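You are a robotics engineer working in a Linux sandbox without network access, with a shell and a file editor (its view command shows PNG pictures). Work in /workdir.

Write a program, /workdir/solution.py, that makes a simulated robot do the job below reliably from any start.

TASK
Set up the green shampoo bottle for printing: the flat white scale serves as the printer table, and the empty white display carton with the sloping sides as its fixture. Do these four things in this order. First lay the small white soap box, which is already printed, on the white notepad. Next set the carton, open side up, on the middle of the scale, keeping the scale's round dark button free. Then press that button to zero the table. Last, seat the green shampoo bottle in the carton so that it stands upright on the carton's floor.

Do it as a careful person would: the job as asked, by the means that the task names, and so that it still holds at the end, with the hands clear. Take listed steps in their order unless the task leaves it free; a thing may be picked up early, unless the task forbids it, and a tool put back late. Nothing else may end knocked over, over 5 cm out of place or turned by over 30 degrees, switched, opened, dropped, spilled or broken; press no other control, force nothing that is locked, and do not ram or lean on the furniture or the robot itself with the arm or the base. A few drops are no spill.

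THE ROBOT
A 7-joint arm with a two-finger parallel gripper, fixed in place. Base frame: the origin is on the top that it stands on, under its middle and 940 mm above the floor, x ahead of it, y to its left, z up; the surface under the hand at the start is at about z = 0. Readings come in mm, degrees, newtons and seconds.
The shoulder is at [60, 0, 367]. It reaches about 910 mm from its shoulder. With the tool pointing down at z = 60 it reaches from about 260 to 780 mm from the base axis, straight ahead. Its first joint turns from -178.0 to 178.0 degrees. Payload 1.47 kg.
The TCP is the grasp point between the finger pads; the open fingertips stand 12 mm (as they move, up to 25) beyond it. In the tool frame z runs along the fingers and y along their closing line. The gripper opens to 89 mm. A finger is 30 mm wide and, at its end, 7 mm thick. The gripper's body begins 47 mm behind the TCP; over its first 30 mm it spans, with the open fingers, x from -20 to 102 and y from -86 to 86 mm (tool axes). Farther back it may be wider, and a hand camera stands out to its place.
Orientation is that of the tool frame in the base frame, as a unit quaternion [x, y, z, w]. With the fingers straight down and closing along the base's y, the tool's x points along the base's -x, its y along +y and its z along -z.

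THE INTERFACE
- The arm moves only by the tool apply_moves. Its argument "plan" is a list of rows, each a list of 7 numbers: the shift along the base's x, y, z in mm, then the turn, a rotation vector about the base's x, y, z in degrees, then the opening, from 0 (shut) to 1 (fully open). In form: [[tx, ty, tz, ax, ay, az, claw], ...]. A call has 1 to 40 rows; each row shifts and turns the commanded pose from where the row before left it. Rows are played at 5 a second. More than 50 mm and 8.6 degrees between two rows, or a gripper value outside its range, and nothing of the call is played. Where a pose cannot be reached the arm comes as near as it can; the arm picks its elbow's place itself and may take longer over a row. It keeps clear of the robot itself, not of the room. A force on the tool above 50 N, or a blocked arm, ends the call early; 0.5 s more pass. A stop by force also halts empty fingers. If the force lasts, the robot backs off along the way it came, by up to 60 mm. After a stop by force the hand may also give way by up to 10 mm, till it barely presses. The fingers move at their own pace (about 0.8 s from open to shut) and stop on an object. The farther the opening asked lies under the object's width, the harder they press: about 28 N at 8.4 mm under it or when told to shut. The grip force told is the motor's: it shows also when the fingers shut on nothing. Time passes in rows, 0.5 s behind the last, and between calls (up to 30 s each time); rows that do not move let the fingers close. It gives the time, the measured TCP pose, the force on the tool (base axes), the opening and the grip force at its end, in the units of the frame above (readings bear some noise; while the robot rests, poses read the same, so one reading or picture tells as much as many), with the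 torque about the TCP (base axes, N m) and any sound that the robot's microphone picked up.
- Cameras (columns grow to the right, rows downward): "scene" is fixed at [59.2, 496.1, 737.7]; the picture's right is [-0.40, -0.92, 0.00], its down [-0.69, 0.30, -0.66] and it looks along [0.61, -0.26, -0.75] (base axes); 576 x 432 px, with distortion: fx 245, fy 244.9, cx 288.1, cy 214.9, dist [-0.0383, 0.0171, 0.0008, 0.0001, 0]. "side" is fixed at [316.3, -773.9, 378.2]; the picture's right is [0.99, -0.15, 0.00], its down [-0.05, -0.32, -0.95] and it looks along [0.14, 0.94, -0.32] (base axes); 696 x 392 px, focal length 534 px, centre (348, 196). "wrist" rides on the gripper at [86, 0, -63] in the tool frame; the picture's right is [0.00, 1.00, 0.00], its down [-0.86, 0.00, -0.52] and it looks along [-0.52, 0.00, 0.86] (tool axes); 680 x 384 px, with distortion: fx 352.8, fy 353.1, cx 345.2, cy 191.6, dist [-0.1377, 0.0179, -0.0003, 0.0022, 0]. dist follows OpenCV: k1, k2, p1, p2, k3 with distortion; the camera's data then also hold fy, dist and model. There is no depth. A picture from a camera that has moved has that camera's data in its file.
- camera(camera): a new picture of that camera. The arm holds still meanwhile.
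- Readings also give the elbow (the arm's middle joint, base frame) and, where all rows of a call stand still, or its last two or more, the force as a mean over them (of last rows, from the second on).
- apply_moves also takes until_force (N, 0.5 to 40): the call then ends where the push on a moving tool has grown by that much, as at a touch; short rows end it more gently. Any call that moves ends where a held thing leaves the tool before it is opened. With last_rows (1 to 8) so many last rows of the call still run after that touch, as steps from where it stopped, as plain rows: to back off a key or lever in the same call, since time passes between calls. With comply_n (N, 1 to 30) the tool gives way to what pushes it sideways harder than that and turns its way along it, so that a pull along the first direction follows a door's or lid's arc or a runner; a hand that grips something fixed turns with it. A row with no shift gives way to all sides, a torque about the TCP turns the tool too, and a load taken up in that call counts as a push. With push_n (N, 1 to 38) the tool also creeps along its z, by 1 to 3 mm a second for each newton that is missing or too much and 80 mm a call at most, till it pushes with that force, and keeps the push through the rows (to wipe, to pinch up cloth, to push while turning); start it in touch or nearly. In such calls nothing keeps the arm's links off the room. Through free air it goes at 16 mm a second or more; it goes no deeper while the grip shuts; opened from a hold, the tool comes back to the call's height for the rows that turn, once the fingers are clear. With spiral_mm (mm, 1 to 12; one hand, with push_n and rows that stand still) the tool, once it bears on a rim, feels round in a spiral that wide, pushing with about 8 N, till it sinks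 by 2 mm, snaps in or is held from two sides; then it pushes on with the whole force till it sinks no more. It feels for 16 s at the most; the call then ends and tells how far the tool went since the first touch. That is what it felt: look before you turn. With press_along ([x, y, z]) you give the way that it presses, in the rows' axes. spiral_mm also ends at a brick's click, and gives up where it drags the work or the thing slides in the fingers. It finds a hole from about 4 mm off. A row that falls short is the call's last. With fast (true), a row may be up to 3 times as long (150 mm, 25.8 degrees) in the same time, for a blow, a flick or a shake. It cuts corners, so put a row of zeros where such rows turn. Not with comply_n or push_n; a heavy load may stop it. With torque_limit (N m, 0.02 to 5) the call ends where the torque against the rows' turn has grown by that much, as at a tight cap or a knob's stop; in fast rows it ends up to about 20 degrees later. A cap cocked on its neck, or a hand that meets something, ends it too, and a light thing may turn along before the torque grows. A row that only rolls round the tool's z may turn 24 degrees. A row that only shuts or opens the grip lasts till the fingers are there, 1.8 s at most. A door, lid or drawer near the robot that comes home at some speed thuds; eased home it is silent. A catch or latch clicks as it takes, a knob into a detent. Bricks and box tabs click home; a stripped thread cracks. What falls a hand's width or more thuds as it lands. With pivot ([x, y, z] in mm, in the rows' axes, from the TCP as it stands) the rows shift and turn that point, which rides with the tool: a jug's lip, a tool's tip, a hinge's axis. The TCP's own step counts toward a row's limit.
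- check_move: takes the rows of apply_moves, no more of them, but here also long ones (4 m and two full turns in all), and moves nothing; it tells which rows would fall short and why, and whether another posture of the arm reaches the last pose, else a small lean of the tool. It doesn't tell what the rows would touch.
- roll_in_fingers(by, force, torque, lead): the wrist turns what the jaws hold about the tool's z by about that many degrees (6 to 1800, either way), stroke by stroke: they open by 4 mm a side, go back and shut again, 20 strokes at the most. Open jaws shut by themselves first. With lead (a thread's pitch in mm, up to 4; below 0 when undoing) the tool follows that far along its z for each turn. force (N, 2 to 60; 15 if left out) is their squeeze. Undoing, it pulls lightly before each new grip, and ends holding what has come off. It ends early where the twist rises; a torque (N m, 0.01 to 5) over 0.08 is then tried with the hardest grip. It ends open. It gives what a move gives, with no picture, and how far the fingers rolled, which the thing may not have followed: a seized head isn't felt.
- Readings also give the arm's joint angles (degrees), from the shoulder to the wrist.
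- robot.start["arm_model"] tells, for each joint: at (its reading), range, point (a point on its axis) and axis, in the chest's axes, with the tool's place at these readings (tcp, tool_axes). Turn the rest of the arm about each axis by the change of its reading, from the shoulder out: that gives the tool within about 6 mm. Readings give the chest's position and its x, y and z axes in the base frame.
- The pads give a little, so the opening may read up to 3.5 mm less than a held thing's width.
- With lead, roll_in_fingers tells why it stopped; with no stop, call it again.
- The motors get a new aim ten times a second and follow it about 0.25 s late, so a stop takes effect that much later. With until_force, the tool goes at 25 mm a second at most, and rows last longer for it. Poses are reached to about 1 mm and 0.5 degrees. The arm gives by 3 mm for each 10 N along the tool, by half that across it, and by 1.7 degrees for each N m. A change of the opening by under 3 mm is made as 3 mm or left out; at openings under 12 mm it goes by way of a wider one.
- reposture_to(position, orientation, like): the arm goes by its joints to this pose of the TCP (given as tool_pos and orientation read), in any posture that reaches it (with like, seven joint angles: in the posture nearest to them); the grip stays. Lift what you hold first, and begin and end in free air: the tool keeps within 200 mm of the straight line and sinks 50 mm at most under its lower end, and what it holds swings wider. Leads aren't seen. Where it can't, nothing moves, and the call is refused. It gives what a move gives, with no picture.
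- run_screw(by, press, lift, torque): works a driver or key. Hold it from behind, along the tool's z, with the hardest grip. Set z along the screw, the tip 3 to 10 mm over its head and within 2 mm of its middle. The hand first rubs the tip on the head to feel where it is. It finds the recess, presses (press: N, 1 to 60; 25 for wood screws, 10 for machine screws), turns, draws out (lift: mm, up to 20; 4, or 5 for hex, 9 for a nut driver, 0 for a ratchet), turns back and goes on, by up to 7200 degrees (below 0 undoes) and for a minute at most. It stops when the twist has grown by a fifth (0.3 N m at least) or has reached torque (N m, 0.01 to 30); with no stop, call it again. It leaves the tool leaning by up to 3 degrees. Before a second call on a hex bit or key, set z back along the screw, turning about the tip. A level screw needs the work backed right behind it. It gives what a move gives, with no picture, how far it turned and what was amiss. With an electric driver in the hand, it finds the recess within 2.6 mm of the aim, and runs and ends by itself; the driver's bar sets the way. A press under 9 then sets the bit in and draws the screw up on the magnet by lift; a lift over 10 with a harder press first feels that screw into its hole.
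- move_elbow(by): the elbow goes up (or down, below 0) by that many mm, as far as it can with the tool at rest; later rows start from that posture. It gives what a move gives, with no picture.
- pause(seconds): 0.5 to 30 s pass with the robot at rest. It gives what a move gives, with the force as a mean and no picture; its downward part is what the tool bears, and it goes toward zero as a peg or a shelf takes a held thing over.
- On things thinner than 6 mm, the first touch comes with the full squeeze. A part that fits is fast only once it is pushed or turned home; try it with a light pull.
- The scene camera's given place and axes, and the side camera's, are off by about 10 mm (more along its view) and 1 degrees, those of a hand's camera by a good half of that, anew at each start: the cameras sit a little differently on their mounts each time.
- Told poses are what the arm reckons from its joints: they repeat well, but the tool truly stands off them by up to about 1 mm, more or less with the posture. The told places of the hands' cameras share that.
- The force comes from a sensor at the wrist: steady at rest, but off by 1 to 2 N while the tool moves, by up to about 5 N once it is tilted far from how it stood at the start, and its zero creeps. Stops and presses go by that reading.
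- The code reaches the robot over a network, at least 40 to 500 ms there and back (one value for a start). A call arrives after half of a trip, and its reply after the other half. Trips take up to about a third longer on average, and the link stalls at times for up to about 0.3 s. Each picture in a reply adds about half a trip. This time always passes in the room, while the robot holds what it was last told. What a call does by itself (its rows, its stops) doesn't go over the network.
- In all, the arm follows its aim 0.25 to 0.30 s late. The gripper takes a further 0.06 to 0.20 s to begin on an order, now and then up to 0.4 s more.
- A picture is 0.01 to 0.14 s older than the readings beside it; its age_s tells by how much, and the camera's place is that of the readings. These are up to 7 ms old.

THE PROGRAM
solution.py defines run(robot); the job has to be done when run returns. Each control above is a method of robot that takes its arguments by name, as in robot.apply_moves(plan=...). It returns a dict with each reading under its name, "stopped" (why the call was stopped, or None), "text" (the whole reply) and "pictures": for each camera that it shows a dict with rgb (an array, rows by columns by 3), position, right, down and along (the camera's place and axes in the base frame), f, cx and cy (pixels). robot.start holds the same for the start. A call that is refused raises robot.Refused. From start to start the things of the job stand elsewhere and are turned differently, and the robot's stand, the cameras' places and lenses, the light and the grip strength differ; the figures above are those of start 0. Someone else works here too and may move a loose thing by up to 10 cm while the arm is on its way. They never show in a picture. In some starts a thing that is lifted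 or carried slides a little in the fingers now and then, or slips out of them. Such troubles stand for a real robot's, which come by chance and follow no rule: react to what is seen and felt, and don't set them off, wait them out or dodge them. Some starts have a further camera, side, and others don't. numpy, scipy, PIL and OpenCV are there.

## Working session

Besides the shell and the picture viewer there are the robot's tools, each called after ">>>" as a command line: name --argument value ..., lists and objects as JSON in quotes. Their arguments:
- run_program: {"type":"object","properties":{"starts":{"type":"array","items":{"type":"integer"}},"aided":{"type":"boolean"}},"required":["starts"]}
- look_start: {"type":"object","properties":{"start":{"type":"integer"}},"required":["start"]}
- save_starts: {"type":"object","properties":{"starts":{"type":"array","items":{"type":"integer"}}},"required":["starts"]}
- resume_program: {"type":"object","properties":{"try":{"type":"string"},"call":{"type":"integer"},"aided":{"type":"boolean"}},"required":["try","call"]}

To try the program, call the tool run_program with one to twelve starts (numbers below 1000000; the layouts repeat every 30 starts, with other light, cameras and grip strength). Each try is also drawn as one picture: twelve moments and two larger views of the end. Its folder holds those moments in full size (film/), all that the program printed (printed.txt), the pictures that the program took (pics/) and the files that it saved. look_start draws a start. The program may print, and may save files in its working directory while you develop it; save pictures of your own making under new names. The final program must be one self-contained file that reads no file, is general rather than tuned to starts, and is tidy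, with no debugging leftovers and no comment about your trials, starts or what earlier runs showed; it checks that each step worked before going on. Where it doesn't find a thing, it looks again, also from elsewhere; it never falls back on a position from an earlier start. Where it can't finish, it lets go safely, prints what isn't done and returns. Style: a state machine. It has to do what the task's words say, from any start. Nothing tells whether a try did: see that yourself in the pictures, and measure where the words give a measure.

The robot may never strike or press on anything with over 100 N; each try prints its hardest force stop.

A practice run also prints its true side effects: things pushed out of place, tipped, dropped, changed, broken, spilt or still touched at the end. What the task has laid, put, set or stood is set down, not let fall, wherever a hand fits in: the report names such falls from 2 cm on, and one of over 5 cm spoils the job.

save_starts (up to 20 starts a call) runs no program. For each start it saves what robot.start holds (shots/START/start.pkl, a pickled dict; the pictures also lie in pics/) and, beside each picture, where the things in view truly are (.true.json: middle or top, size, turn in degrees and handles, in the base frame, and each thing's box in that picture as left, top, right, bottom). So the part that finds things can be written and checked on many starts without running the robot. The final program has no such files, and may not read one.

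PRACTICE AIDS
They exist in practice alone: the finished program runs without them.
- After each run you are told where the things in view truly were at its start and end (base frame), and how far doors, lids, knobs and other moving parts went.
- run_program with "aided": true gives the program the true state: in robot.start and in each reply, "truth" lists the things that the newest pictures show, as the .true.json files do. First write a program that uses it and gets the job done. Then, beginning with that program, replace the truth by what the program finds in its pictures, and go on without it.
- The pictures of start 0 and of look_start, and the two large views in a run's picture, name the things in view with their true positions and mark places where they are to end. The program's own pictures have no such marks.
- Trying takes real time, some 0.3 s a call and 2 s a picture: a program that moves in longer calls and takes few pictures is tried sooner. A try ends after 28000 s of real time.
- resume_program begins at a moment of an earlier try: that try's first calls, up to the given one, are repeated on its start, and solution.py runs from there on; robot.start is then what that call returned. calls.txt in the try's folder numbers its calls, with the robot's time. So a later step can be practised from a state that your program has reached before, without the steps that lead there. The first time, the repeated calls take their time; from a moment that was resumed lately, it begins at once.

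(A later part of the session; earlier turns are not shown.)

```bash
cd /workdir; ls; ls parts dev runs; wc -l parts/*; cat parts/1_head.py parts/2_shapes.py
```

```text
dev
parts
pics
runs
shots
solution.py
start0
dev:
aided_job.py
fix0.npy
kin0.py
lib.py
m1.png
m2.png
m3.png
mont.py
mounts.pkl
sheet.py
summ.py
t1.py
t2.py
t3.py
t4.py
t5.py
tr.py
v1.py
v2.py
v3.py
v4.py
v5.py
v6.py
v7.py
v8.py
v9.py
vis0.py

parts:
1_head.py
2_shapes.py
3_arm.py
4_vision.py
5_plan.py

runs:
002_start0
003_start0
004_start0
005_start0
006_start1
006_start10
006_start2
006_start3
006_start5
006_start6
  120 parts/1_head.py
  213 parts/2_shapes.py
  210 parts/3_arm.py
  252 parts/4_vision.py
  213 parts/5_plan.py
 1008 total
"""Set up the shampoo bottle for printing.

Soap box onto the notepad, carton onto the scale, zero the scale, bottle into the carton.
Things are found by fitting their shapes to pictures of the wrist camera, and every move is
simulated against a model of what was seen before it is made. Units: mm, degrees, newtons.
"""
from dataclasses import dataclass
from enum import Enum, auto
from functools import cache
from itertools import product

import cv2
import numpy as np
from scipy.ndimage import map_coordinates, maximum_filter1d
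from scipy.optimize import least_squares
from scipy.spatial.transform import Rotation


class Setback(Exception):
    """A step did not go as meant; the state machine decides what follows."""


# ---------------------------------------------------------------- geometry

def frame(position=(0, 0, 0), yaw=0.0, pitch=0.0, roll=0.0):
    pose = np.eye(4)
    pose[:3, :3] = Rotation.from_euler("ZYX", [yaw, pitch, roll], degrees=True).as_matrix()
    pose[:3, 3] = position
    return pose


def hand(position, heading, tilt=0.0):
    """Tool pose with the camera side toward `heading`, the fingers leaning that way by `tilt`."""
    return frame(position, heading, -tilt, 180.0)


def shifted(pose, by):
    moved = pose.copy()
    moved[..., :3, 3] += by
    return moved


def transform(pose, points):
    """Points (n, 3) in the frame of one pose, or of each of many."""
    return np.asarray(points, float) @ np.swapaxes(pose[..., :3, :3], -1, -2) + pose[..., None, :3, 3]


def local(pose, points):
    return (np.asarray(points, float) - pose[:3, 3]) @ pose[:3, :3]


def bearing(vector):
    return np.degrees(np.arctan2(vector[..., 1], vector[..., 0]))


def wrap(angle):
    return (angle + 180.0) % 360.0 - 180.0


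def unit(vector):
    return vector / np.maximum(np.linalg.norm(vector, axis=-1, keepdims=True), 1e-9)


def step_between(a, b):
    """Shift and rotation vector, in base axes, from pose a to pose b."""
    turn = Rotation.from_matrix(b[:3, :3] @ a[:3, :3].T).as_rotvec(degrees=True)
    return b[:3, 3] - a[:3, 3], turn


def apart(a, b):
    """Distance and angle between two poses."""
    return tuple(float(np.linalg.norm(part)) for part in step_between(a, b))


def resample(poses, mm, degrees):
    """The way through `poses` in even steps no longer than mm and degrees, without its start."""
    spans = [max(d / mm, a / degrees, 1e-6) for d, a in map(apart, poses[:-1], poses[1:])]
    marks = np.r_[0.0, np.cumsum(spans)]
    way = []
    for mark in np.linspace(0.0, marks[-1], int(np.ceil(marks[-1])) + 1)[1:]:
        i = min(np.searchsorted(marks, mark) - 1, len(spans) - 1)
        share = (mark - marks[i]) / spans[i]
        shift, turn = step_between(poses[i], poses[i + 1])
        pose = shifted(poses[i], share * shift)
        pose[:3, :3] = Rotation.from_rotvec(share * turn, degrees=True).as_matrix() @ pose[:3, :3]
        way.append(pose)
    return np.array(way)


@dataclass
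class Box:
    """A solid: an oriented box, grown by `radius` on every side."""
    pose: np.ndarray
    half: np.ndarray
    radius: float = 0.0

    @classmethod
    def between(cls, low, high, radius=0.0):
        low, high = np.array(low, float), np.array(high, float)
        return cls(frame((low + high) / 2), (high - low) / 2 - radius, radius)

    def placed(self, pose, margin=0.0):
        return Box(pose @ self.pose, self.half, self.radius + margin)

    def distance(self, points):
        beyond = np.abs(local(self.pose, points)) - self.half
        outside = np.linalg.norm(np.maximum(beyond, 0.0), axis=-1)
        return outside + np.minimum(beyond.max(axis=-1), 0.0) - self.radius

    def hides(self, eye, points, slack=5.0):
        """Which points lie more than `slack` behind this solid, as seen from `eye`."""
        start = local(self.pose, eye)
        ray = local(self.pose, points) - start
        length = np.linalg.norm(ray, axis=-1)
        ray = np.where(np.abs(ray) < 1e-6, 1e-6, ray) / length[..., None]
        half = self.half + 0.8 * self.radius
        one, other = (-half - start) / ray, (half - start) / ray
        enter, leave = np.minimum(one, other).max(axis=-1), np.maximum(one, other).min(axis=-1)
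        return (enter < leave) & (leave > 0) & (enter < length - slack)



# ---------------------------------------------------------------- the things

@dataclass
class Cue:
    """Points on a thing that should show as edges (x, y, z and a direction) or in a tint (x, y, z)."""
    kind: str
    weight: float
    points: np.ndarray


@dataclass
class Grasp:
    """A way to hold a thing: the tool's pose in the thing's frame."""
    pose: np.ndarray
    width: float
    opening: float
    cost: float


def trace(corners, step=9.0, closed=True):
    """Edge points along the line through the corners."""
    corners = np.array(corners, float)
    points = []
    for a, b in zip(corners, np.roll(corners, -1, axis=0) if closed else corners[1:]):
        count = max(round(np.linalg.norm(b - a) / step), 1)
        points += [(*(a + (i + 0.5) / count * (b - a)), *unit(b - a)) for i in range(count)]
    return np.array(points)


def rectangle(centre, width, depth, radius=0.0, step=9.0):
    corners = []
    for quarter, (i, j) in enumerate(((1, 1), (-1, 1), (-1, -1), (1, -1))):
        for angle in np.radians(90 * quarter + np.linspace(0, 90, 4 if radius else 1)):
            corners.append((i * (width / 2 - radius) + radius * np.cos(angle),
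                            j * (depth / 2 - radius) + radius * np.sin(angle), 0.0))
    return trace(np.add(corners, centre), step)


def circle(centre, radius, count=12):
    angles = np.linspace(0, 2 * np.pi, count, endpoint=False)
    outward = np.c_[np.cos(angles), np.sin(angles), np.zeros(count)]
    return np.c_[centre + radius * outward, np.cross((0, 0, 1), outward)]


def lattice(xs, ys, zs):
    return np.array([(x, y, z) for x in xs for y in ys for z in zs], float)


def block(size):
    return Box.between((-size[0] / 2, -size[1] / 2, 0), (size[0] / 2, size[1] / 2, size[2]))


def pinch(tip, heading, tilt, width, opening, cost=0.0):
    """A grasp whose fingers reach down as far as the point `tip`."""
    lean = np.radians(tilt)
    above = tip_length(width) * np.cos(lean) + FINGER_HALF_WIDTH * abs(np.sin(lean))
    return Grasp(hand(np.add(tip, (0, 0, above)), heading, tilt), width, opening, cost + 0.2 * abs(tilt))


class Shape:
    """A kind of thing, in its own frame: the origin under its middle, z up."""
    name = ""
    size = (0.0, 0.0, 0.0)
    solids = ()
    wariness = 4.0          # extra room that the arm leaves round it
    yaws = range(0, 360, 5)     # the turns that a search tries
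    convincing = 0.4        # the least match that counts as having found it

    def __str__(self):
        return self.name

    def cues(self, eye):
        """What the thing shows to a camera at `eye`, before anything is hidden."""
        raise NotImplementedError

    def hidden(self, eye, points):
        """Which of its own points the thing hides from `eye`."""
        return np.any([solid.hides(eye, points) for solid in self.solids], axis=0)

    def corners(self):
        x, y, z = self.size
        return lattice((-x / 2, x / 2), (-y / 2, y / 2), (0, z))

    def middle(self, pose):
        return transform(pose, [(0, 0, self.size[2] / 2)])[0]


class Scale(Shape):
    name, size, wariness = "scale", (170.0, 220.0, 18.0), 0.0
    solids = (block(size),)
    yaws = range(0, 360, 3)
    pan = (0.0, 18.0, 18.0)
    button, button_radius = (55.0, -86.0, 21.0), 8.8
    display, display_size = (0.0, -86.0, 18.0), (61.5, 23.5)

    def cues(self, eye):
        return [Cue("edge", 0.6, rectangle((0, 0, 16), 170, 220, 22, step=12)),
                Cue("edge", 0.25, rectangle(self.display, *self.display_size, step=7)),
                Cue("edge", 0.15, circle(np.subtract(self.button, (0, 0, 1.5)), self.button_radius))]


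class Notepad(Shape):
    name, size, wariness = "notepad", (105.0, 148.0, 6.0), 0.0
    solids = (block(size),)
    yaws = range(0, 360, 4)

    def cues(self, eye):
        return [Cue("edge", 0.65, rectangle((0, 0, 5), 105, 148)),
                Cue("red", 0.35, lattice(np.linspace(-46, 46, 12), [70], [6]))]


class Soap(Shape):
    name, size = "soap box", (92.0, 62.0, 34.0)
    solids = (block(size),)
    yaws = range(0, 360, 6)
    balls = np.c_[lattice((-38, -13, 13, 38), (-23, 0, 23), (8, 26)), np.full(24, 8.0)]

    def cues(self, eye):
        return [Cue("edge", 0.5, rectangle((0, 0, 32.5), 90, 59.5, step=6)),
                Cue("edge", 0.2, rectangle((0, 0, 1), 90, 59.5)),
                Cue("edge", 0.1, trace([(-42, -18, 34), (42, -18, 34)], closed=False)),
                Cue("blue", 0.2, np.r_[lattice(np.linspace(-40, 40, 9), (-20, -26), [34]),
                                       lattice(np.linspace(-28, 28, 9), [-2], [34])])]

    def grasps(self):
        return [pinch((0, 0, 7), heading, tilt, 62.0, FULL_OPENING)
                for heading in (0, 180) for tilt in (0, -15, 15, -30, 30, -45, 45)]


class Carton(Shape):
    name, size = "carton", (122.0, 182.0, 95.0)
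    yaws = range(0, 360, 4)
    floor = 3.0
    rim = ((-89.5, -60.0, 56.0, 89.5), (16.5, 22.0, 93.5, 94.5))     # a side wall's height along y

    def __init__(self):
        self.solids = [Box.between((-61, -91, 0), (61, 91, self.floor)),
                       Box.between((-61, 88, 0), (61, 91, 96)), Box.between((-61, -91, 0), (61, -88, 18))]
        for x in (-59.5, 59.5):
            slope = frame((x, -60, 22), roll=31.8)
            self.solids += [Box.between((x - 1.5, -91, 0), (x + 1.5, 91, 20)),
                            Box.between((x - 1.5, 56, 0), (x + 1.5, 91, 94)),
                            Box.between((-1.5, 0, -24), (1.5, 136, 0)).placed(slope),
                            Box.between((-1.5, 72, -62), (1.5, 136, 0)).placed(slope)]
        spots = [(x, y) for x in (-55, 55) for y in np.linspace(-85, 85, 8)]
        spots += [(x, y) for x in (-33, -11, 11, 33) for y in (-85, 85)]
        self.balls = np.array([(x, y, z, 7) for x, y in spots
                               for z in np.linspace(7, np.interp(y, *self.rim) - 6, 3)])

    def cues(self, eye):
        side = np.transpose(self.rim)
        rim = [(59.5, y, z) for y, z in side] + [(-59.5, y, z) for y, z in side[::-1]]
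        return [Cue("edge", 0.65, trace(rim)), Cue("edge", 0.35, rectangle((0, 0, 2), 119, 179, step=12))]

    def hidden(self, eye, points):
        return np.any([solid.hides(eye, points, 12.0) for solid in self.solids], axis=0)

    def grasps(self):
        walls = [((x, 89.5, 62), (0, 180), abs(x) / 10) for x in (0, -25, 25)]
        walls += [((x, y, z), (-90, 90), cost) for x in (-59.5, 59.5) for y, z, cost in ((62, 60, 1), (25, 44, 2))]
        return [pinch(tip, heading, tilt, 3.0, 40.0, cost) for tip, headings, cost in walls
                for heading in headings for tilt in (0, -15, 15, -30, 30, -45, 45)]


def flanks(eye, radius, heights):
    """Edge points of an upright cylinder's two sides as they are seen from `eye`."""
    spread = np.degrees(np.arccos(radius / max(np.hypot(eye[0], eye[1]), radius)))
    angles = np.radians(bearing(eye) + np.array([spread, -spread]))
    return np.array([(radius * np.cos(a), radius * np.sin(a), z, 0, 0, 1) for a in angles for z in heights])


class Bottle(Shape):
    name, size, wariness = "shampoo bottle", (58.0, 45.0, 182.0), 8.0
    solids = (Box.between((-29, -29, -20), (29, 29, 146), 26.0), Box.between((-12, -12, 120), (12, 12, 184), 9.0))
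    yaws = (0,)
    balls = np.r_[np.c_[circle((0, 0, 9), 20, 8)[:, :3], np.full(8, 9.0)],
                  [(0, 0, z, 29) for z in (30, 52, 74, 96, 118)]]

    def cues(self, eye):
        cap = np.concatenate([circle((0, 0, z), 8.5, 6)[:, :3] for z in (156, 168, 179)])
        body = np.concatenate([circle((0, 0, z), 18, 4)[:, :3] for z in range(20, 130, 15)])
        return [Cue("edge", 0.5, np.r_[circle((0, 0, 181.5), 11.8, 16), flanks(eye, 12, range(154, 182, 6))]),
                Cue("olive", 0.3, cap), Cue("green", 0.2, body)]

    def hidden(self, eye, points):
        return np.zeros(len(points), bool)

    def grasps(self):
        return [pinch((0, 0, 151), heading, tilt, 24.0, 64.0, 10.0 * (tilt < 0))
                for heading in range(0, 360, 15) for tilt in (0, 15, 30, 45, 60, 70, -15, -30, -45)]


class Sprayer(Shape):
    """The tall spray bottle. It is looked for only so that the arm keeps away from it."""
    name, size, wariness = "spray bottle", (111.0, 58.0, 270.0), 14.0
    solids = (Box.between((-56, -30, -20), (56, 30, 200), 24.0), Box.between((-72, -20, 180), (72, 20, 274), 12.0))
    yaws = range(0, 360, 10)
    convincing = 0.55

    def cues(self, eye):
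        return [Cue("edge", 0.25, rectangle((0, 0, 3), 104, 56, 24)),
                Cue("dark", 0.15, rectangle((0, 0, 0), 130, 80, 36, step=20)[:, :3]),
                Cue("white", 0.25, np.r_[lattice((-40, 0, 40), (-14, 14), (24, 64, 104)),
                                         lattice((-45, -25, -5, 15), (-5, 5), [258])]),
                Cue("deep green", 0.35, np.r_[lattice((-8, 8), (-8, 8), (198, 208)), lattice([-64], (-3, 3), [254])])]

    def hidden(self, eye, points):
        return (points[:, 2] < 10) & self.solids[0].hides(eye, points, 15.0)


SCALE, NOTEPAD, SOAP, CARTON, BOTTLE, SPRAYER = Scale(), Notepad(), Soap(), Carton(), Bottle(), Sprayer()
```

```bash
cd /workdir; cat parts/3_arm.py
```

```text
# ---------------------------------------------------------------- the arm and the room

FULL_OPENING = 89.0
FINGER_HALF_WIDTH = 15.0
PANEL_HEIGHT = 383.0
COUNTER = Box.between((-2000, -2000, -100), (2000, 2000, 0))
STAND = [Box.between((-142, -130, 60), (142, 220, 102)),
         Box.between((-125, -125, -125), (125, 125, 125), 125.0),
         Box.between((-5, -65, 0), (125, 65, 430), 65.0),
         Box.between((-135, 140, 0), (-75, 200, 1100), 30.0)]


def tip_length(opening):
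    """How far the fingertips stand beyond the TCP; they swing on links."""
    return np.sqrt(55.0 ** 2 - (opening / 2 - 8.6) ** 2) - 29.7


def hand_balls(opening):
    """Balls (x, y, z, radius) in the tool frame that cover the hand."""
    tip, inner = tip_length(opening), opening / 2
    half = [(x, inner + 3.5, tip - back, 4) for x in (-11, 0, 11) for back in (4, 14, 24)]
    half += [(x, inner + 8, tip - back, 8) for x in (-8, 8) for back in (24, 38)]
    half += [(x, inner + 13, tip - 52, 12) for x in (-8, 8)] + [(x, 40, -57, 14) for x in (-14, 14)]
    half += [(0, inner + 28, tip - 65, 15), (0, 44 + opening / 3, -48 - opening / 4, 14),
             (0, 28, -72, 27), (0, 20, -105, 36), (0, 15, -140, 40)]
    middle = [(0, 0, -72, 27), (0, 0, -175, 48), (0, 0, -240, 50),
              (-44, 0, -100, 30), (88, 0, -78, 25), (55, 0, -108, 14)]
    return np.array(half + [(x, -y, z, r) for x, y, z, r in half] + middle, float)


def placed_balls(poses, balls):
    centres = transform(poses, balls[:, :3])
    return np.concatenate([centres, np.broadcast_to(balls[:, 3:], centres.shape[:-1] + (1,))], axis=-1)


def clearance(balls, solids):
    """The least gap between each set of balls (..., n, 4) and the solids."""
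    gaps = [(solid.distance(balls[..., :3]) - balls[..., 3]).min(axis=-1) for solid in solids]
    return np.min(gaps, axis=0)


class Arm:
    """Kinematics from the robot's own arm model, for many postures at a time."""

    def __init__(self, start):
        model, chest = start["arm_model"], np.array(start["chest position"])
        self.home, self.limits = np.array(model["at"]), np.array(model["range"])
        self.points, self.axes = np.array(model["point"]) + chest, unit(np.array(model["axis"]))
        self.tool = frame(np.array(model["tcp"]) + chest)
        self.tool[:3, :3] = Rotation.from_matrix(np.array(model["tool_axes"]).T).as_matrix()
        self.base = self.points[0] * (1, 1, 0)

    def forward(self, joints):
        """Tool poses, and a point on and the direction of each joint's axis."""
        chain, points, axes = np.tile(np.eye(4), (len(joints), 1, 1)), [], []
        for point, axis, angle in zip(self.points, self.axes, (joints - self.home).T):
            turn = chain[:, :3, :3]
            points.append(turn @ point + chain[:, :3, 3])
            axes.append(turn @ axis)
            turn = turn @ Rotation.from_rotvec(angle[:, None] * axis, degrees=True).as_matrix()
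            chain[:, :3, :3], chain[:, :3, 3] = turn, points[-1] - turn @ point
        return chain @ self.tool, np.stack(points, axis=1), np.stack(axes, axis=1)

    def _approach(self, joints, goals, free, rounds):
        """Least joint motion toward the goals, which is how the controller moves."""
        for _ in range(rounds):
            poses, points, axes = self.forward(joints)
            turn = Rotation.from_matrix(goals[:, :3, :3] @ poses[:, :3, :3].transpose(0, 2, 1))
            error = np.c_[(goals[:, :3, 3] - poses[:, :3, 3]) / 300, turn.as_rotvec()]
            effect = np.concatenate([np.cross(axes, poses[:, None, :3, 3] - points) / 300, axes], axis=2)
            effect = effect * np.array(free)[:, None]
            square = effect.transpose(0, 2, 1) @ effect + 2e-4 * np.eye(6)
            change = (effect @ np.linalg.solve(square, error[..., None]))[..., 0]
            joints = joints + np.degrees(change / np.maximum(1, np.abs(change).max(axis=1) / 0.35)[:, None])
        return joints, np.abs(error).max(axis=1) < 0.006

    def posture(self, poses):
        """Elbow-up postures for the poses, and how many degrees each has to spare (< 0: no good)."""
        joints = np.tile([0.0, 10, 0, 100, 0, 60, 0], (len(poses), 1))
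        joints[:, 0] = bearing(poses[:, :3, 3] - 247 * poses[:, :3, 2] - self.base)
        joints[:, 6] = wrap(joints[:, 0] - bearing(poses[:, :3, 1]) - 90)
        joints, reached = self._approach(joints, poses, (1, 1, 0, 1, 1, 1, 1), 25)
        joints[:, 6] = wrap(joints[:, 6])
        return joints, np.where(reached, self.spare(joints), -99.0)

    def track(self, joints, poses):
        """The postures that the controller passes through along the poses, and their spare."""
        joints, way, spare = np.array([joints], float), [], []
        for pose in poses:
            joints, reached = self._approach(joints, pose[None], (1,) * 7, 3)
            way.append(joints[0])
            spare.append(self.spare(joints)[0] if reached[0] else -99.0)
        return np.array(way), np.array(spare)

    def spare(self, joints):
        """Degrees left to the joints' ends, to a stretched elbow and to a straight wrist."""
        low, high = self.limits[:, 0] + 2.0, self.limits[:, 1] - 2.0
        low[3], low[5] = 30.0, 8.0
        return np.minimum(joints - low, high - joints).min(axis=-1)

    def link_balls(self, joints):
        """Balls that cover the forearm and the wrist."""
        _, points, axes = self.forward(joints)
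        elbow, wrist, side = points[:, 3], points[:, 4], axes[:, 5]
        balls = [(elbow, 85), (0.65 * elbow + 0.35 * wrist, 70), (0.3 * elbow + 0.7 * wrist, 70),
                 (wrist, 55), (wrist + 60 * side, 50), (wrist - 60 * side, 50)]
        return np.stack([np.c_[centre, np.full(len(joints), r)] for centre, r in balls], axis=1)


class Room:
    """What has been seen so far: the pose of each thing and of the counter's back panel."""

    def __init__(self):
        self.poses = {}
        self.panel = None

    def __getitem__(self, shape):
        return self.poses[shape]

    def things(self, but=(), margin=0.0):
        return [solid.placed(pose, margin * shape.wariness)
                for shape, pose in self.poses.items() if shape not in but for solid in shape.solids]

    def walls(self):
        if self.panel is None:
            return []
        return [Box.between((0, -2000, -100), (500, 2000, PANEL_HEIGHT + 10)).placed(self.panel, 5.0)]

    def obstacles(self, but=()):
        return self.things(but, margin=1.0) + self.walls() + STAND


class Mover:
    """Drives the arm along poses and keeps count of where it was told to be."""

    def __init__(self, robot):
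        self.robot, self.reading = robot, robot.start
        self.aim = self.pose
        self.grip = self.opening

    @property
    def pose(self):
        pose = frame(self.reading["tool_pos"])
        pose[:3, :3] = Rotation.from_quat(self.reading["orientation"]).as_matrix()
        return pose

    @property
    def joints(self):
        return np.array(self.reading["joint angles"], float)

    @property
    def opening(self):
        return float(np.clip(self.reading["opening"], 0.0, FULL_OPENING))

    def _rows(self, poses):
        claw = float(self.grip / FULL_OPENING)
        return [[*map(float, np.concatenate(step_between(a, b))), claw]
                for a, b in zip([self.aim, *poses[:-1]], poses)]

    def allows(self, poses):
        """Whether the controller would go through the poses without falling short."""
        way = resample([self.aim, *poses], 30.0, 8.0)
        way = way[np.unique(np.linspace(0, len(way) - 1, 40).round().astype(int))]
        return "fall short" not in self.robot.check_move(plan=self._rows(way))["text"]

    def follow(self, poses, mm=40.0, degrees=7.0, **options):
        """Go through the poses at mm and degrees a row. Returns why it stopped early, or None."""
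        way = [*resample([self.aim, *poses], mm, degrees), poses[-1]]
        for first in range(0, len(way), 40):
            part = way[first:first + 40]
            self.reading = self.robot.apply_moves(plan=self._rows(part), **options)
            distance, angle = apart(self.pose, part[-1])
            if self.reading["stopped"] or distance > 8.0 or angle > 4.0:
                self.aim = self.pose
                return self.reading["stopped"] or "the arm fell short"
            self.aim = part[-1]
        return None

    def go(self, poses, **options):
        stopped = self.follow(poses, **options)
        if stopped:
            raise Setback(stopped)

        self.grip = opening
        self.reading = self.robot.apply_moves(plan=self._rows([self.aim, self.aim]))
        if self.reading["stopped"]:
            self.aim = self.pose

    def take_posture(self, joints):
        """Bring the arm to the posture nearest to `joints` that keeps the tool where it is."""
        try:
            self.reading = self.robot.reposture_to(
                position=self.aim[:3, 3].tolist(), like=joints.tolist(),
                orientation=Rotation.from_matrix(self.aim[:3, :3]).as_quat().tolist())
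        except self.robot.Refused:
            self.raise_elbow()
        if self.reading["stopped"]:
            self.aim = self.pose

    def raise_elbow(self):
        try:
            self.reading = self.robot.move_elbow(by=200)
        except self.robot.Refused:
            pass

    def picture(self):
        return self.robot.camera(camera="wrist")["pictures"]["wrist"]
```

```bash
cd /workdir; cat parts/4_vision.py
```

```text
# ---------------------------------------------------------------- seeing

def camera_pose(picture):
    pose = frame(picture["position"])
    axes = np.transpose([picture[axis] for axis in ("right", "down", "along")])
    pose[:3, :3] = Rotation.from_matrix(axes).as_matrix()
    return pose


def ramp(value, low, high):
    return np.clip((value - low) / (high - low), 0.0, 1.0)


def blurred(image, sigma):
    return cv2.GaussianBlur(image, (0, 0), sigma)


def gradients(image):
    return cv2.Sobel(image, -1, 1, 0), cv2.Sobel(image, -1, 0, 1)


class View:
    """One picture of the wrist camera, freed of its lens's distortion."""

    def __init__(self, picture, mount, tool, opening):
        self.told = camera_pose(picture)
        self.pose = self.told @ mount
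        height, width = picture["rgb"].shape[:2]
        lens = np.array([(picture["f"], 0, picture["cx"]), (0, picture.get("fy", picture["f"]), picture["cy"]), (0, 0, 1)])
        self.lens = lens + np.outer((0.1 * width, 0.1 * height, 0), (0, 0, 1))
        maps = cv2.initUndistortRectifyMap(lens, np.array(picture.get("dist", np.zeros(5)), float), None, self.lens,
                                           (int(1.2 * width), int(1.2 * height)), cv2.CV_32FC1)
        self.rgb = cv2.remap(picture["rgb"].astype(np.float32), *maps, cv2.INTER_LINEAR,
                             borderMode=cv2.BORDER_REPLICATE)
        clear = cv2.remap(np.ones((height, width), np.uint8), *maps, cv2.INTER_NEAREST)
        for side in (-1, 1):
            finger = np.concatenate([lattice((-17, 17), side * (opening / 2 + np.array([-2, thickness])),
                                             [tip_length(opening) - back]) for back, thickness in ((-1, 9), (55, 14))])
            cv2.fillConvexPoly(clear, cv2.convexHull(self.project(transform(tool, finger)).astype(np.int32)), 0)
        self.clear = cv2.erode(clear, np.ones((7, 7), np.uint8), borderValue=0).astype(np.float32)
        self.images = {}

    @property
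    def eye(self):
        return self.pose[:3, 3]

    def project(self, points):
        matrix = self.lens @ np.linalg.inv(self.pose)[:3]
        return cv2.perspectiveTransform(points.reshape(1, -1, 3), matrix).reshape(*points.shape[:-1], 2)

    def sample(self, image, pixels):
        """The image at pixels (rows, columns, 2); zero outside of it."""
        return cv2.remap(image, np.clip(pixels, -9, 9999).astype(np.float32), None, cv2.INTER_LINEAR)

    def shows(self, points):
        return (self.sample(self.clear, self.project(points)[None])[0] > 0.5) & (local(self.pose, points)[:, 2] > 30)

    def _edges(self, sigma):
        """Twice the angle of the edge through each pixel, as a vector of length 1 on a clear edge."""
        red, green, blue = cv2.split(blurred(self.rgb, max(0.6 * sigma, 0.9)))
        xx = yy = xy = 0.0
        for channel in (red + green + blue, red - blue, 2 * green - red - blue):
            gx, gy = gradients(channel)
            grain = np.median((gx * gx + gy * gy)[::3, ::3][self.clear[::3, ::3] > 0]) + 0.1
            xx, yy, xy = xx + gx * gx / grain, yy + gy * gy / grain, xy + gx * gy / grain
        window = np.ones((2 * round(sigma) + 3,) * 2, np.uint8)
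        strongest = cv2.dilate(xx + yy, window) + 12.0
        return 1.3 * blurred(np.dstack([yy - xx, -2 * xy]) * (self.clear / strongest)[..., None], 0.7 * sigma)

    def _tint(self, kind, sigma):
        """How plainly each pixel has the tint, from 0 to 1."""
        red, green, blue = cv2.split(np.log(blurred(self.rgb, 1.2) + 8.0))
        clear, grey = self.clear > 0, (red + green + blue) / 3
        greenness, warmth = green - (red + blue) / 2, red - blue
        greenness -= np.median(greenness[clear])
        dark, light = np.percentile(grey[clear], (10, 90))
        warmth -= np.median(warmth[clear & (grey >= light)])
        tint = {"green": lambda: ramp(greenness, 0.04, 0.16),
                "deep green": lambda: ramp(greenness, 0.15, 0.3) * ramp(warmth, -0.45, -0.25),
                "olive": lambda: ramp(greenness, 0.06, 0.18) * ramp(warmth, -0.3, -0.12),
                "red": lambda: ramp(warmth / 2 - greenness, 0.08, 0.35),
                "blue": lambda: ramp(-warmth, 0.06, 0.18) * ramp(grey, dark + 0.3, dark + 0.6),
                "dark": lambda: ramp(-grey, -dark - 1.0, -dark - 0.6),
                "white": lambda: ramp(grey, dark + 0.4, dark + 0.8) * ramp(-np.abs(greenness), -0.12, -0.06)}[kind]()
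        return blurred((tint * self.clear).astype(np.float32), 0.5 * sigma)

    def response(self, kind, points, directions, blur, distance):
        """How well the picture agrees with each cue point; `blur` is the leeway in mm at `distance`."""
        sigma = 1.4 ** round(np.log(max(blur * self.lens[0, 0] / distance, 1.0)) / np.log(1.4))
        if (kind, sigma) not in self.images:
            self.images[kind, sigma] = self._edges(sigma) if kind == "edge" else self._tint(kind, sigma)
        pixels = self.project(points)
        found = self.sample(self.images[kind, sigma], pixels)
        if kind != "edge":
            return found
        along = self.project(points + np.asarray(directions, points.dtype)) - pixels
        x, y = along[..., 0], along[..., 1]
        return (found[..., 0] * (x * x - y * y) + found[..., 1] * 2 * x * y) / (x * x + y * y + 1e-9)


class Match:
    """Rates poses of a shape near `pose` by the cues that the views should show of it."""

    def __init__(self, shape, pose, views, solids):
        self.parts, seen = [], 0.0
        for view in views:
            eye = local(pose, view.eye)
            shares = []
            for number, cue in enumerate(shape.cues(eye)):
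                points = transform(pose, cue.points[:, :3])
                visible = view.shows(points) & ~shape.hidden(eye, cue.points[:, :3])
                for solid in solids:
                    visible &= ~solid.hides(view.eye, points)
                shares.append(visible.mean())
                if visible.any():
                    self.parts.append((view, number, cue, cue.points[visible], np.linalg.norm(eye)))
            seen = seen + np.array(shares)
        self.seen = seen                    # for each cue, how many full views of it there are
        weights = [cue.weight for cue in shape.cues(eye)]
        self.cover = float(np.minimum(seen, 1.0) @ weights)
        self.full = max(float(np.minimum(seen / 0.3, 1.0) @ weights), 0.75)

    def __call__(self, poses, blur):
        total = np.zeros(len(poses))
        for view, number, cue, points, distance in self.parts:
            directions = points[:, 3:] @ poses[:, :3, :3].transpose(0, 2, 1) if cue.kind == "edge" else None
            found = view.response(cue.kind, transform(poses, points[:, :3]), directions, blur, distance)
            total += cue.weight * found.sum(axis=1) / len(cue.points) / max(self.seen[number], 0.3)
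        return total / self.full


FLAT, LEVEL, LOOSE = (0, 1, 5), (0, 1, 2, 5), (0, 1, 2, 3, 4, 5)     # the ways in which a fit may move a thing


def fit(shape, pose, views, solids, freedom=FLAT, blurs=(4.0, 2.0)):
    """The best matching pose near `pose`, and its match."""
    freedom = [axis for axis in freedom if axis < 5 or len(shape.yaws) > 1]
    moves = np.array([move for move in product((0, -1, 1), repeat=len(freedom)) if np.count_nonzero(move) <= 2])
    steps = np.zeros((len(moves), 6))
    steps[:, freedom] = moves
    middle, lever = frame((0, 0, shape.size[2] / 2)), np.linalg.norm(shape.size) / 2.5
    for blur in blurs:
        match = Match(shape, pose, views, solids)
        for length in (0.6 * blur, 0.25 * blur):
            nudges = np.tile(np.eye(4), (len(steps), 1, 1))
            nudges[:, :3, :3] = Rotation.from_rotvec(length * steps[:, 3:] / lever).as_matrix()
            nudges = middle @ shifted(nudges, length * steps[:, :3]) @ np.linalg.inv(middle)
            for _ in range(10):
                best = np.argmax(match(pose @ nudges, blur))
                if best == 0:
                    break
                pose = pose @ nudges[best]
    return pose, float(Match(shape, pose, views, solids)(pose[None], 1.8)[0])


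def search(shape, views, centre, reach, count=4, cell=4.0):
    """The likeliest upright poses of the shape within `reach` of `centre`, at the height of `centre`."""
    cues = shape.cues(np.array([0.0, 0.0, 1000.0]))
    rim = int(np.hypot(*shape.size[:2]) / 2 / cell) + 2
    span = int(reach / cell)
    marks = cell * np.arange(-span - rim, span + rim + 1)
    plane = centre + np.stack(np.broadcast_arrays(marks[None, :], marks[:, None], 0.0), axis=-1)

    @cache
    def evidence(kind, height):
        points = np.float32(plane + (0, 0, height))
        directions = [(1, 0, 0), (0.7, 0.7, 0)] if kind == "edge" else [None]
        total, number = np.zeros((len(directions), *plane.shape[:2])), 0.6
        for view in views:
            above = view.eye[2] - centre[2] - height
            if above > 40:
                total += [view.response(kind, points, way, cell, 1.15 * above) for way in directions]
                number = number + view.sample(view.clear, view.project(points))
        return (total / number).astype(np.float32)

    size = 2 * span + 1
    best, best_yaw = np.full((size, size), -np.inf, np.float32), np.zeros((size, size))
    for yaw in shape.yaws:
        total, turn = np.zeros((size, size), np.float32), frame(yaw=yaw)
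        for cue in cues:
            for point in cue.points:
                x, y, z = turn[:3, :3] @ point[:3]
                weights = [1.0]
                if cue.kind == "edge":
                    angle = np.radians(2 * (bearing(point[3:]) + yaw))
                    weights = np.hypot(*point[3:5]) * np.array([np.cos(angle), np.sin(angle)])
                row, column = rim + round(y / cell), rim + round(x / cell)
                for weight, layer in zip(weights, evidence(cue.kind, 8 * (z // 8) + 3)):
                    total += np.float32(weight * cue.weight / len(cue.points)) * layer[row:row + size, column:column + size]
        best_yaw[total > best] = yaw
        best = np.maximum(best, total)
    rows, columns = np.nonzero(best == cv2.dilate(best, np.ones((7, 7), np.uint8)))
    top = np.argsort(-best[rows, columns])[:count]
    return [frame(plane[rim + i, rim + j], best_yaw[i, j]) for i, j in zip(rows[top], columns[top])]


def find_panel(views, base):
    """The counter's back panel, from its foot line and its top edge: a pose with x into the panel."""
    along = np.linspace(-700, 700, 36)

    def support(headings, distances, blur):
        poses = np.array([frame(base, heading) @ frame((distance, 0, 0)) for heading in headings for distance in distances])
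        lines = []
        for depth, height in ((0, 0), (0, PANEL_HEIGHT), (20, PANEL_HEIGHT)):
            points = np.float32(transform(poses, lattice([depth], along, [height])))
            found = [view.response("edge", points, poses[:, None, :3, 1], blur, view.eye[2] - height + 100) for view in views]
            lines.append(np.maximum(np.sum(found, axis=(0, 2)), 0.0))
        rating = np.sqrt(lines[0] * (lines[1] + lines[2]) / 2)
        return poses[np.argmax(rating)], rating.max()

    pose, _ = support(np.arange(-120, 121, 1.5), np.arange(300, 950, 8), 7.0)
    heading, distance = bearing(pose[:3, 0]), np.linalg.norm(pose[:3, 3] - base)
    pose, rating = support(heading + np.arange(-2, 2.1, 0.25), distance + np.arange(-14, 15, 2), 2.5)
    print('panel rating',rating)
    return pose if rating > 10.0 else None


def calibrate(views, scale, mount):
    """The camera's true seat against its told one, from how the scale shows in each view.

    Returns that correction and the scale's pose, or None if too few views agree."""
    corners = lattice((-85, 85), (-110, 110), [18])

    def unpack(x):
        seat = frame(x[:3])
        seat[:3, :3] = Rotation.from_rotvec(x[3:6], degrees=True).as_matrix()
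        return seat, frame((x[6], x[7], 0.0), x[8])

    x = np.r_[mount[:3, 3], Rotation.from_matrix(mount[:3, :3]).as_rotvec(degrees=True), scale[:2, 3], bearing(scale[:3, 0])]
    for reach in (24.0, 8.0, 0.0):
        sightings = []
        for view in views:
            if Match(SCALE, scale, [view], STAND).cover > 0.65:
                guess = search(SCALE, [view], scale[:3, 3], reach, count=1, cell=3.0)[0] if reach else scale
                pose, match = fit(SCALE, guess, [view], STAND, LEVEL, blurs=(3.0, 1.5, 0.8))
                if match > SCALE.convincing and apart(pose, scale)[1] < 8.0:
                    sightings.append((view, view.project(transform(pose, corners))))
        if len(sightings) < 2:
            return None

        def misfit(x):
            seat, pose = unpack(x)
            for view in views:
                view.pose = view.told @ seat
            gaps = [view.project(transform(pose, corners)) - pixels for view, pixels in sightings]
            return np.r_[np.ravel(gaps), x[:3] / 10.0, x[3:6] / 1.2]

        x = least_squares(misfit, x, loss="soft_l1", f_scale=0.7).x
        mount, scale = unpack(x)
    return mount, scale
```

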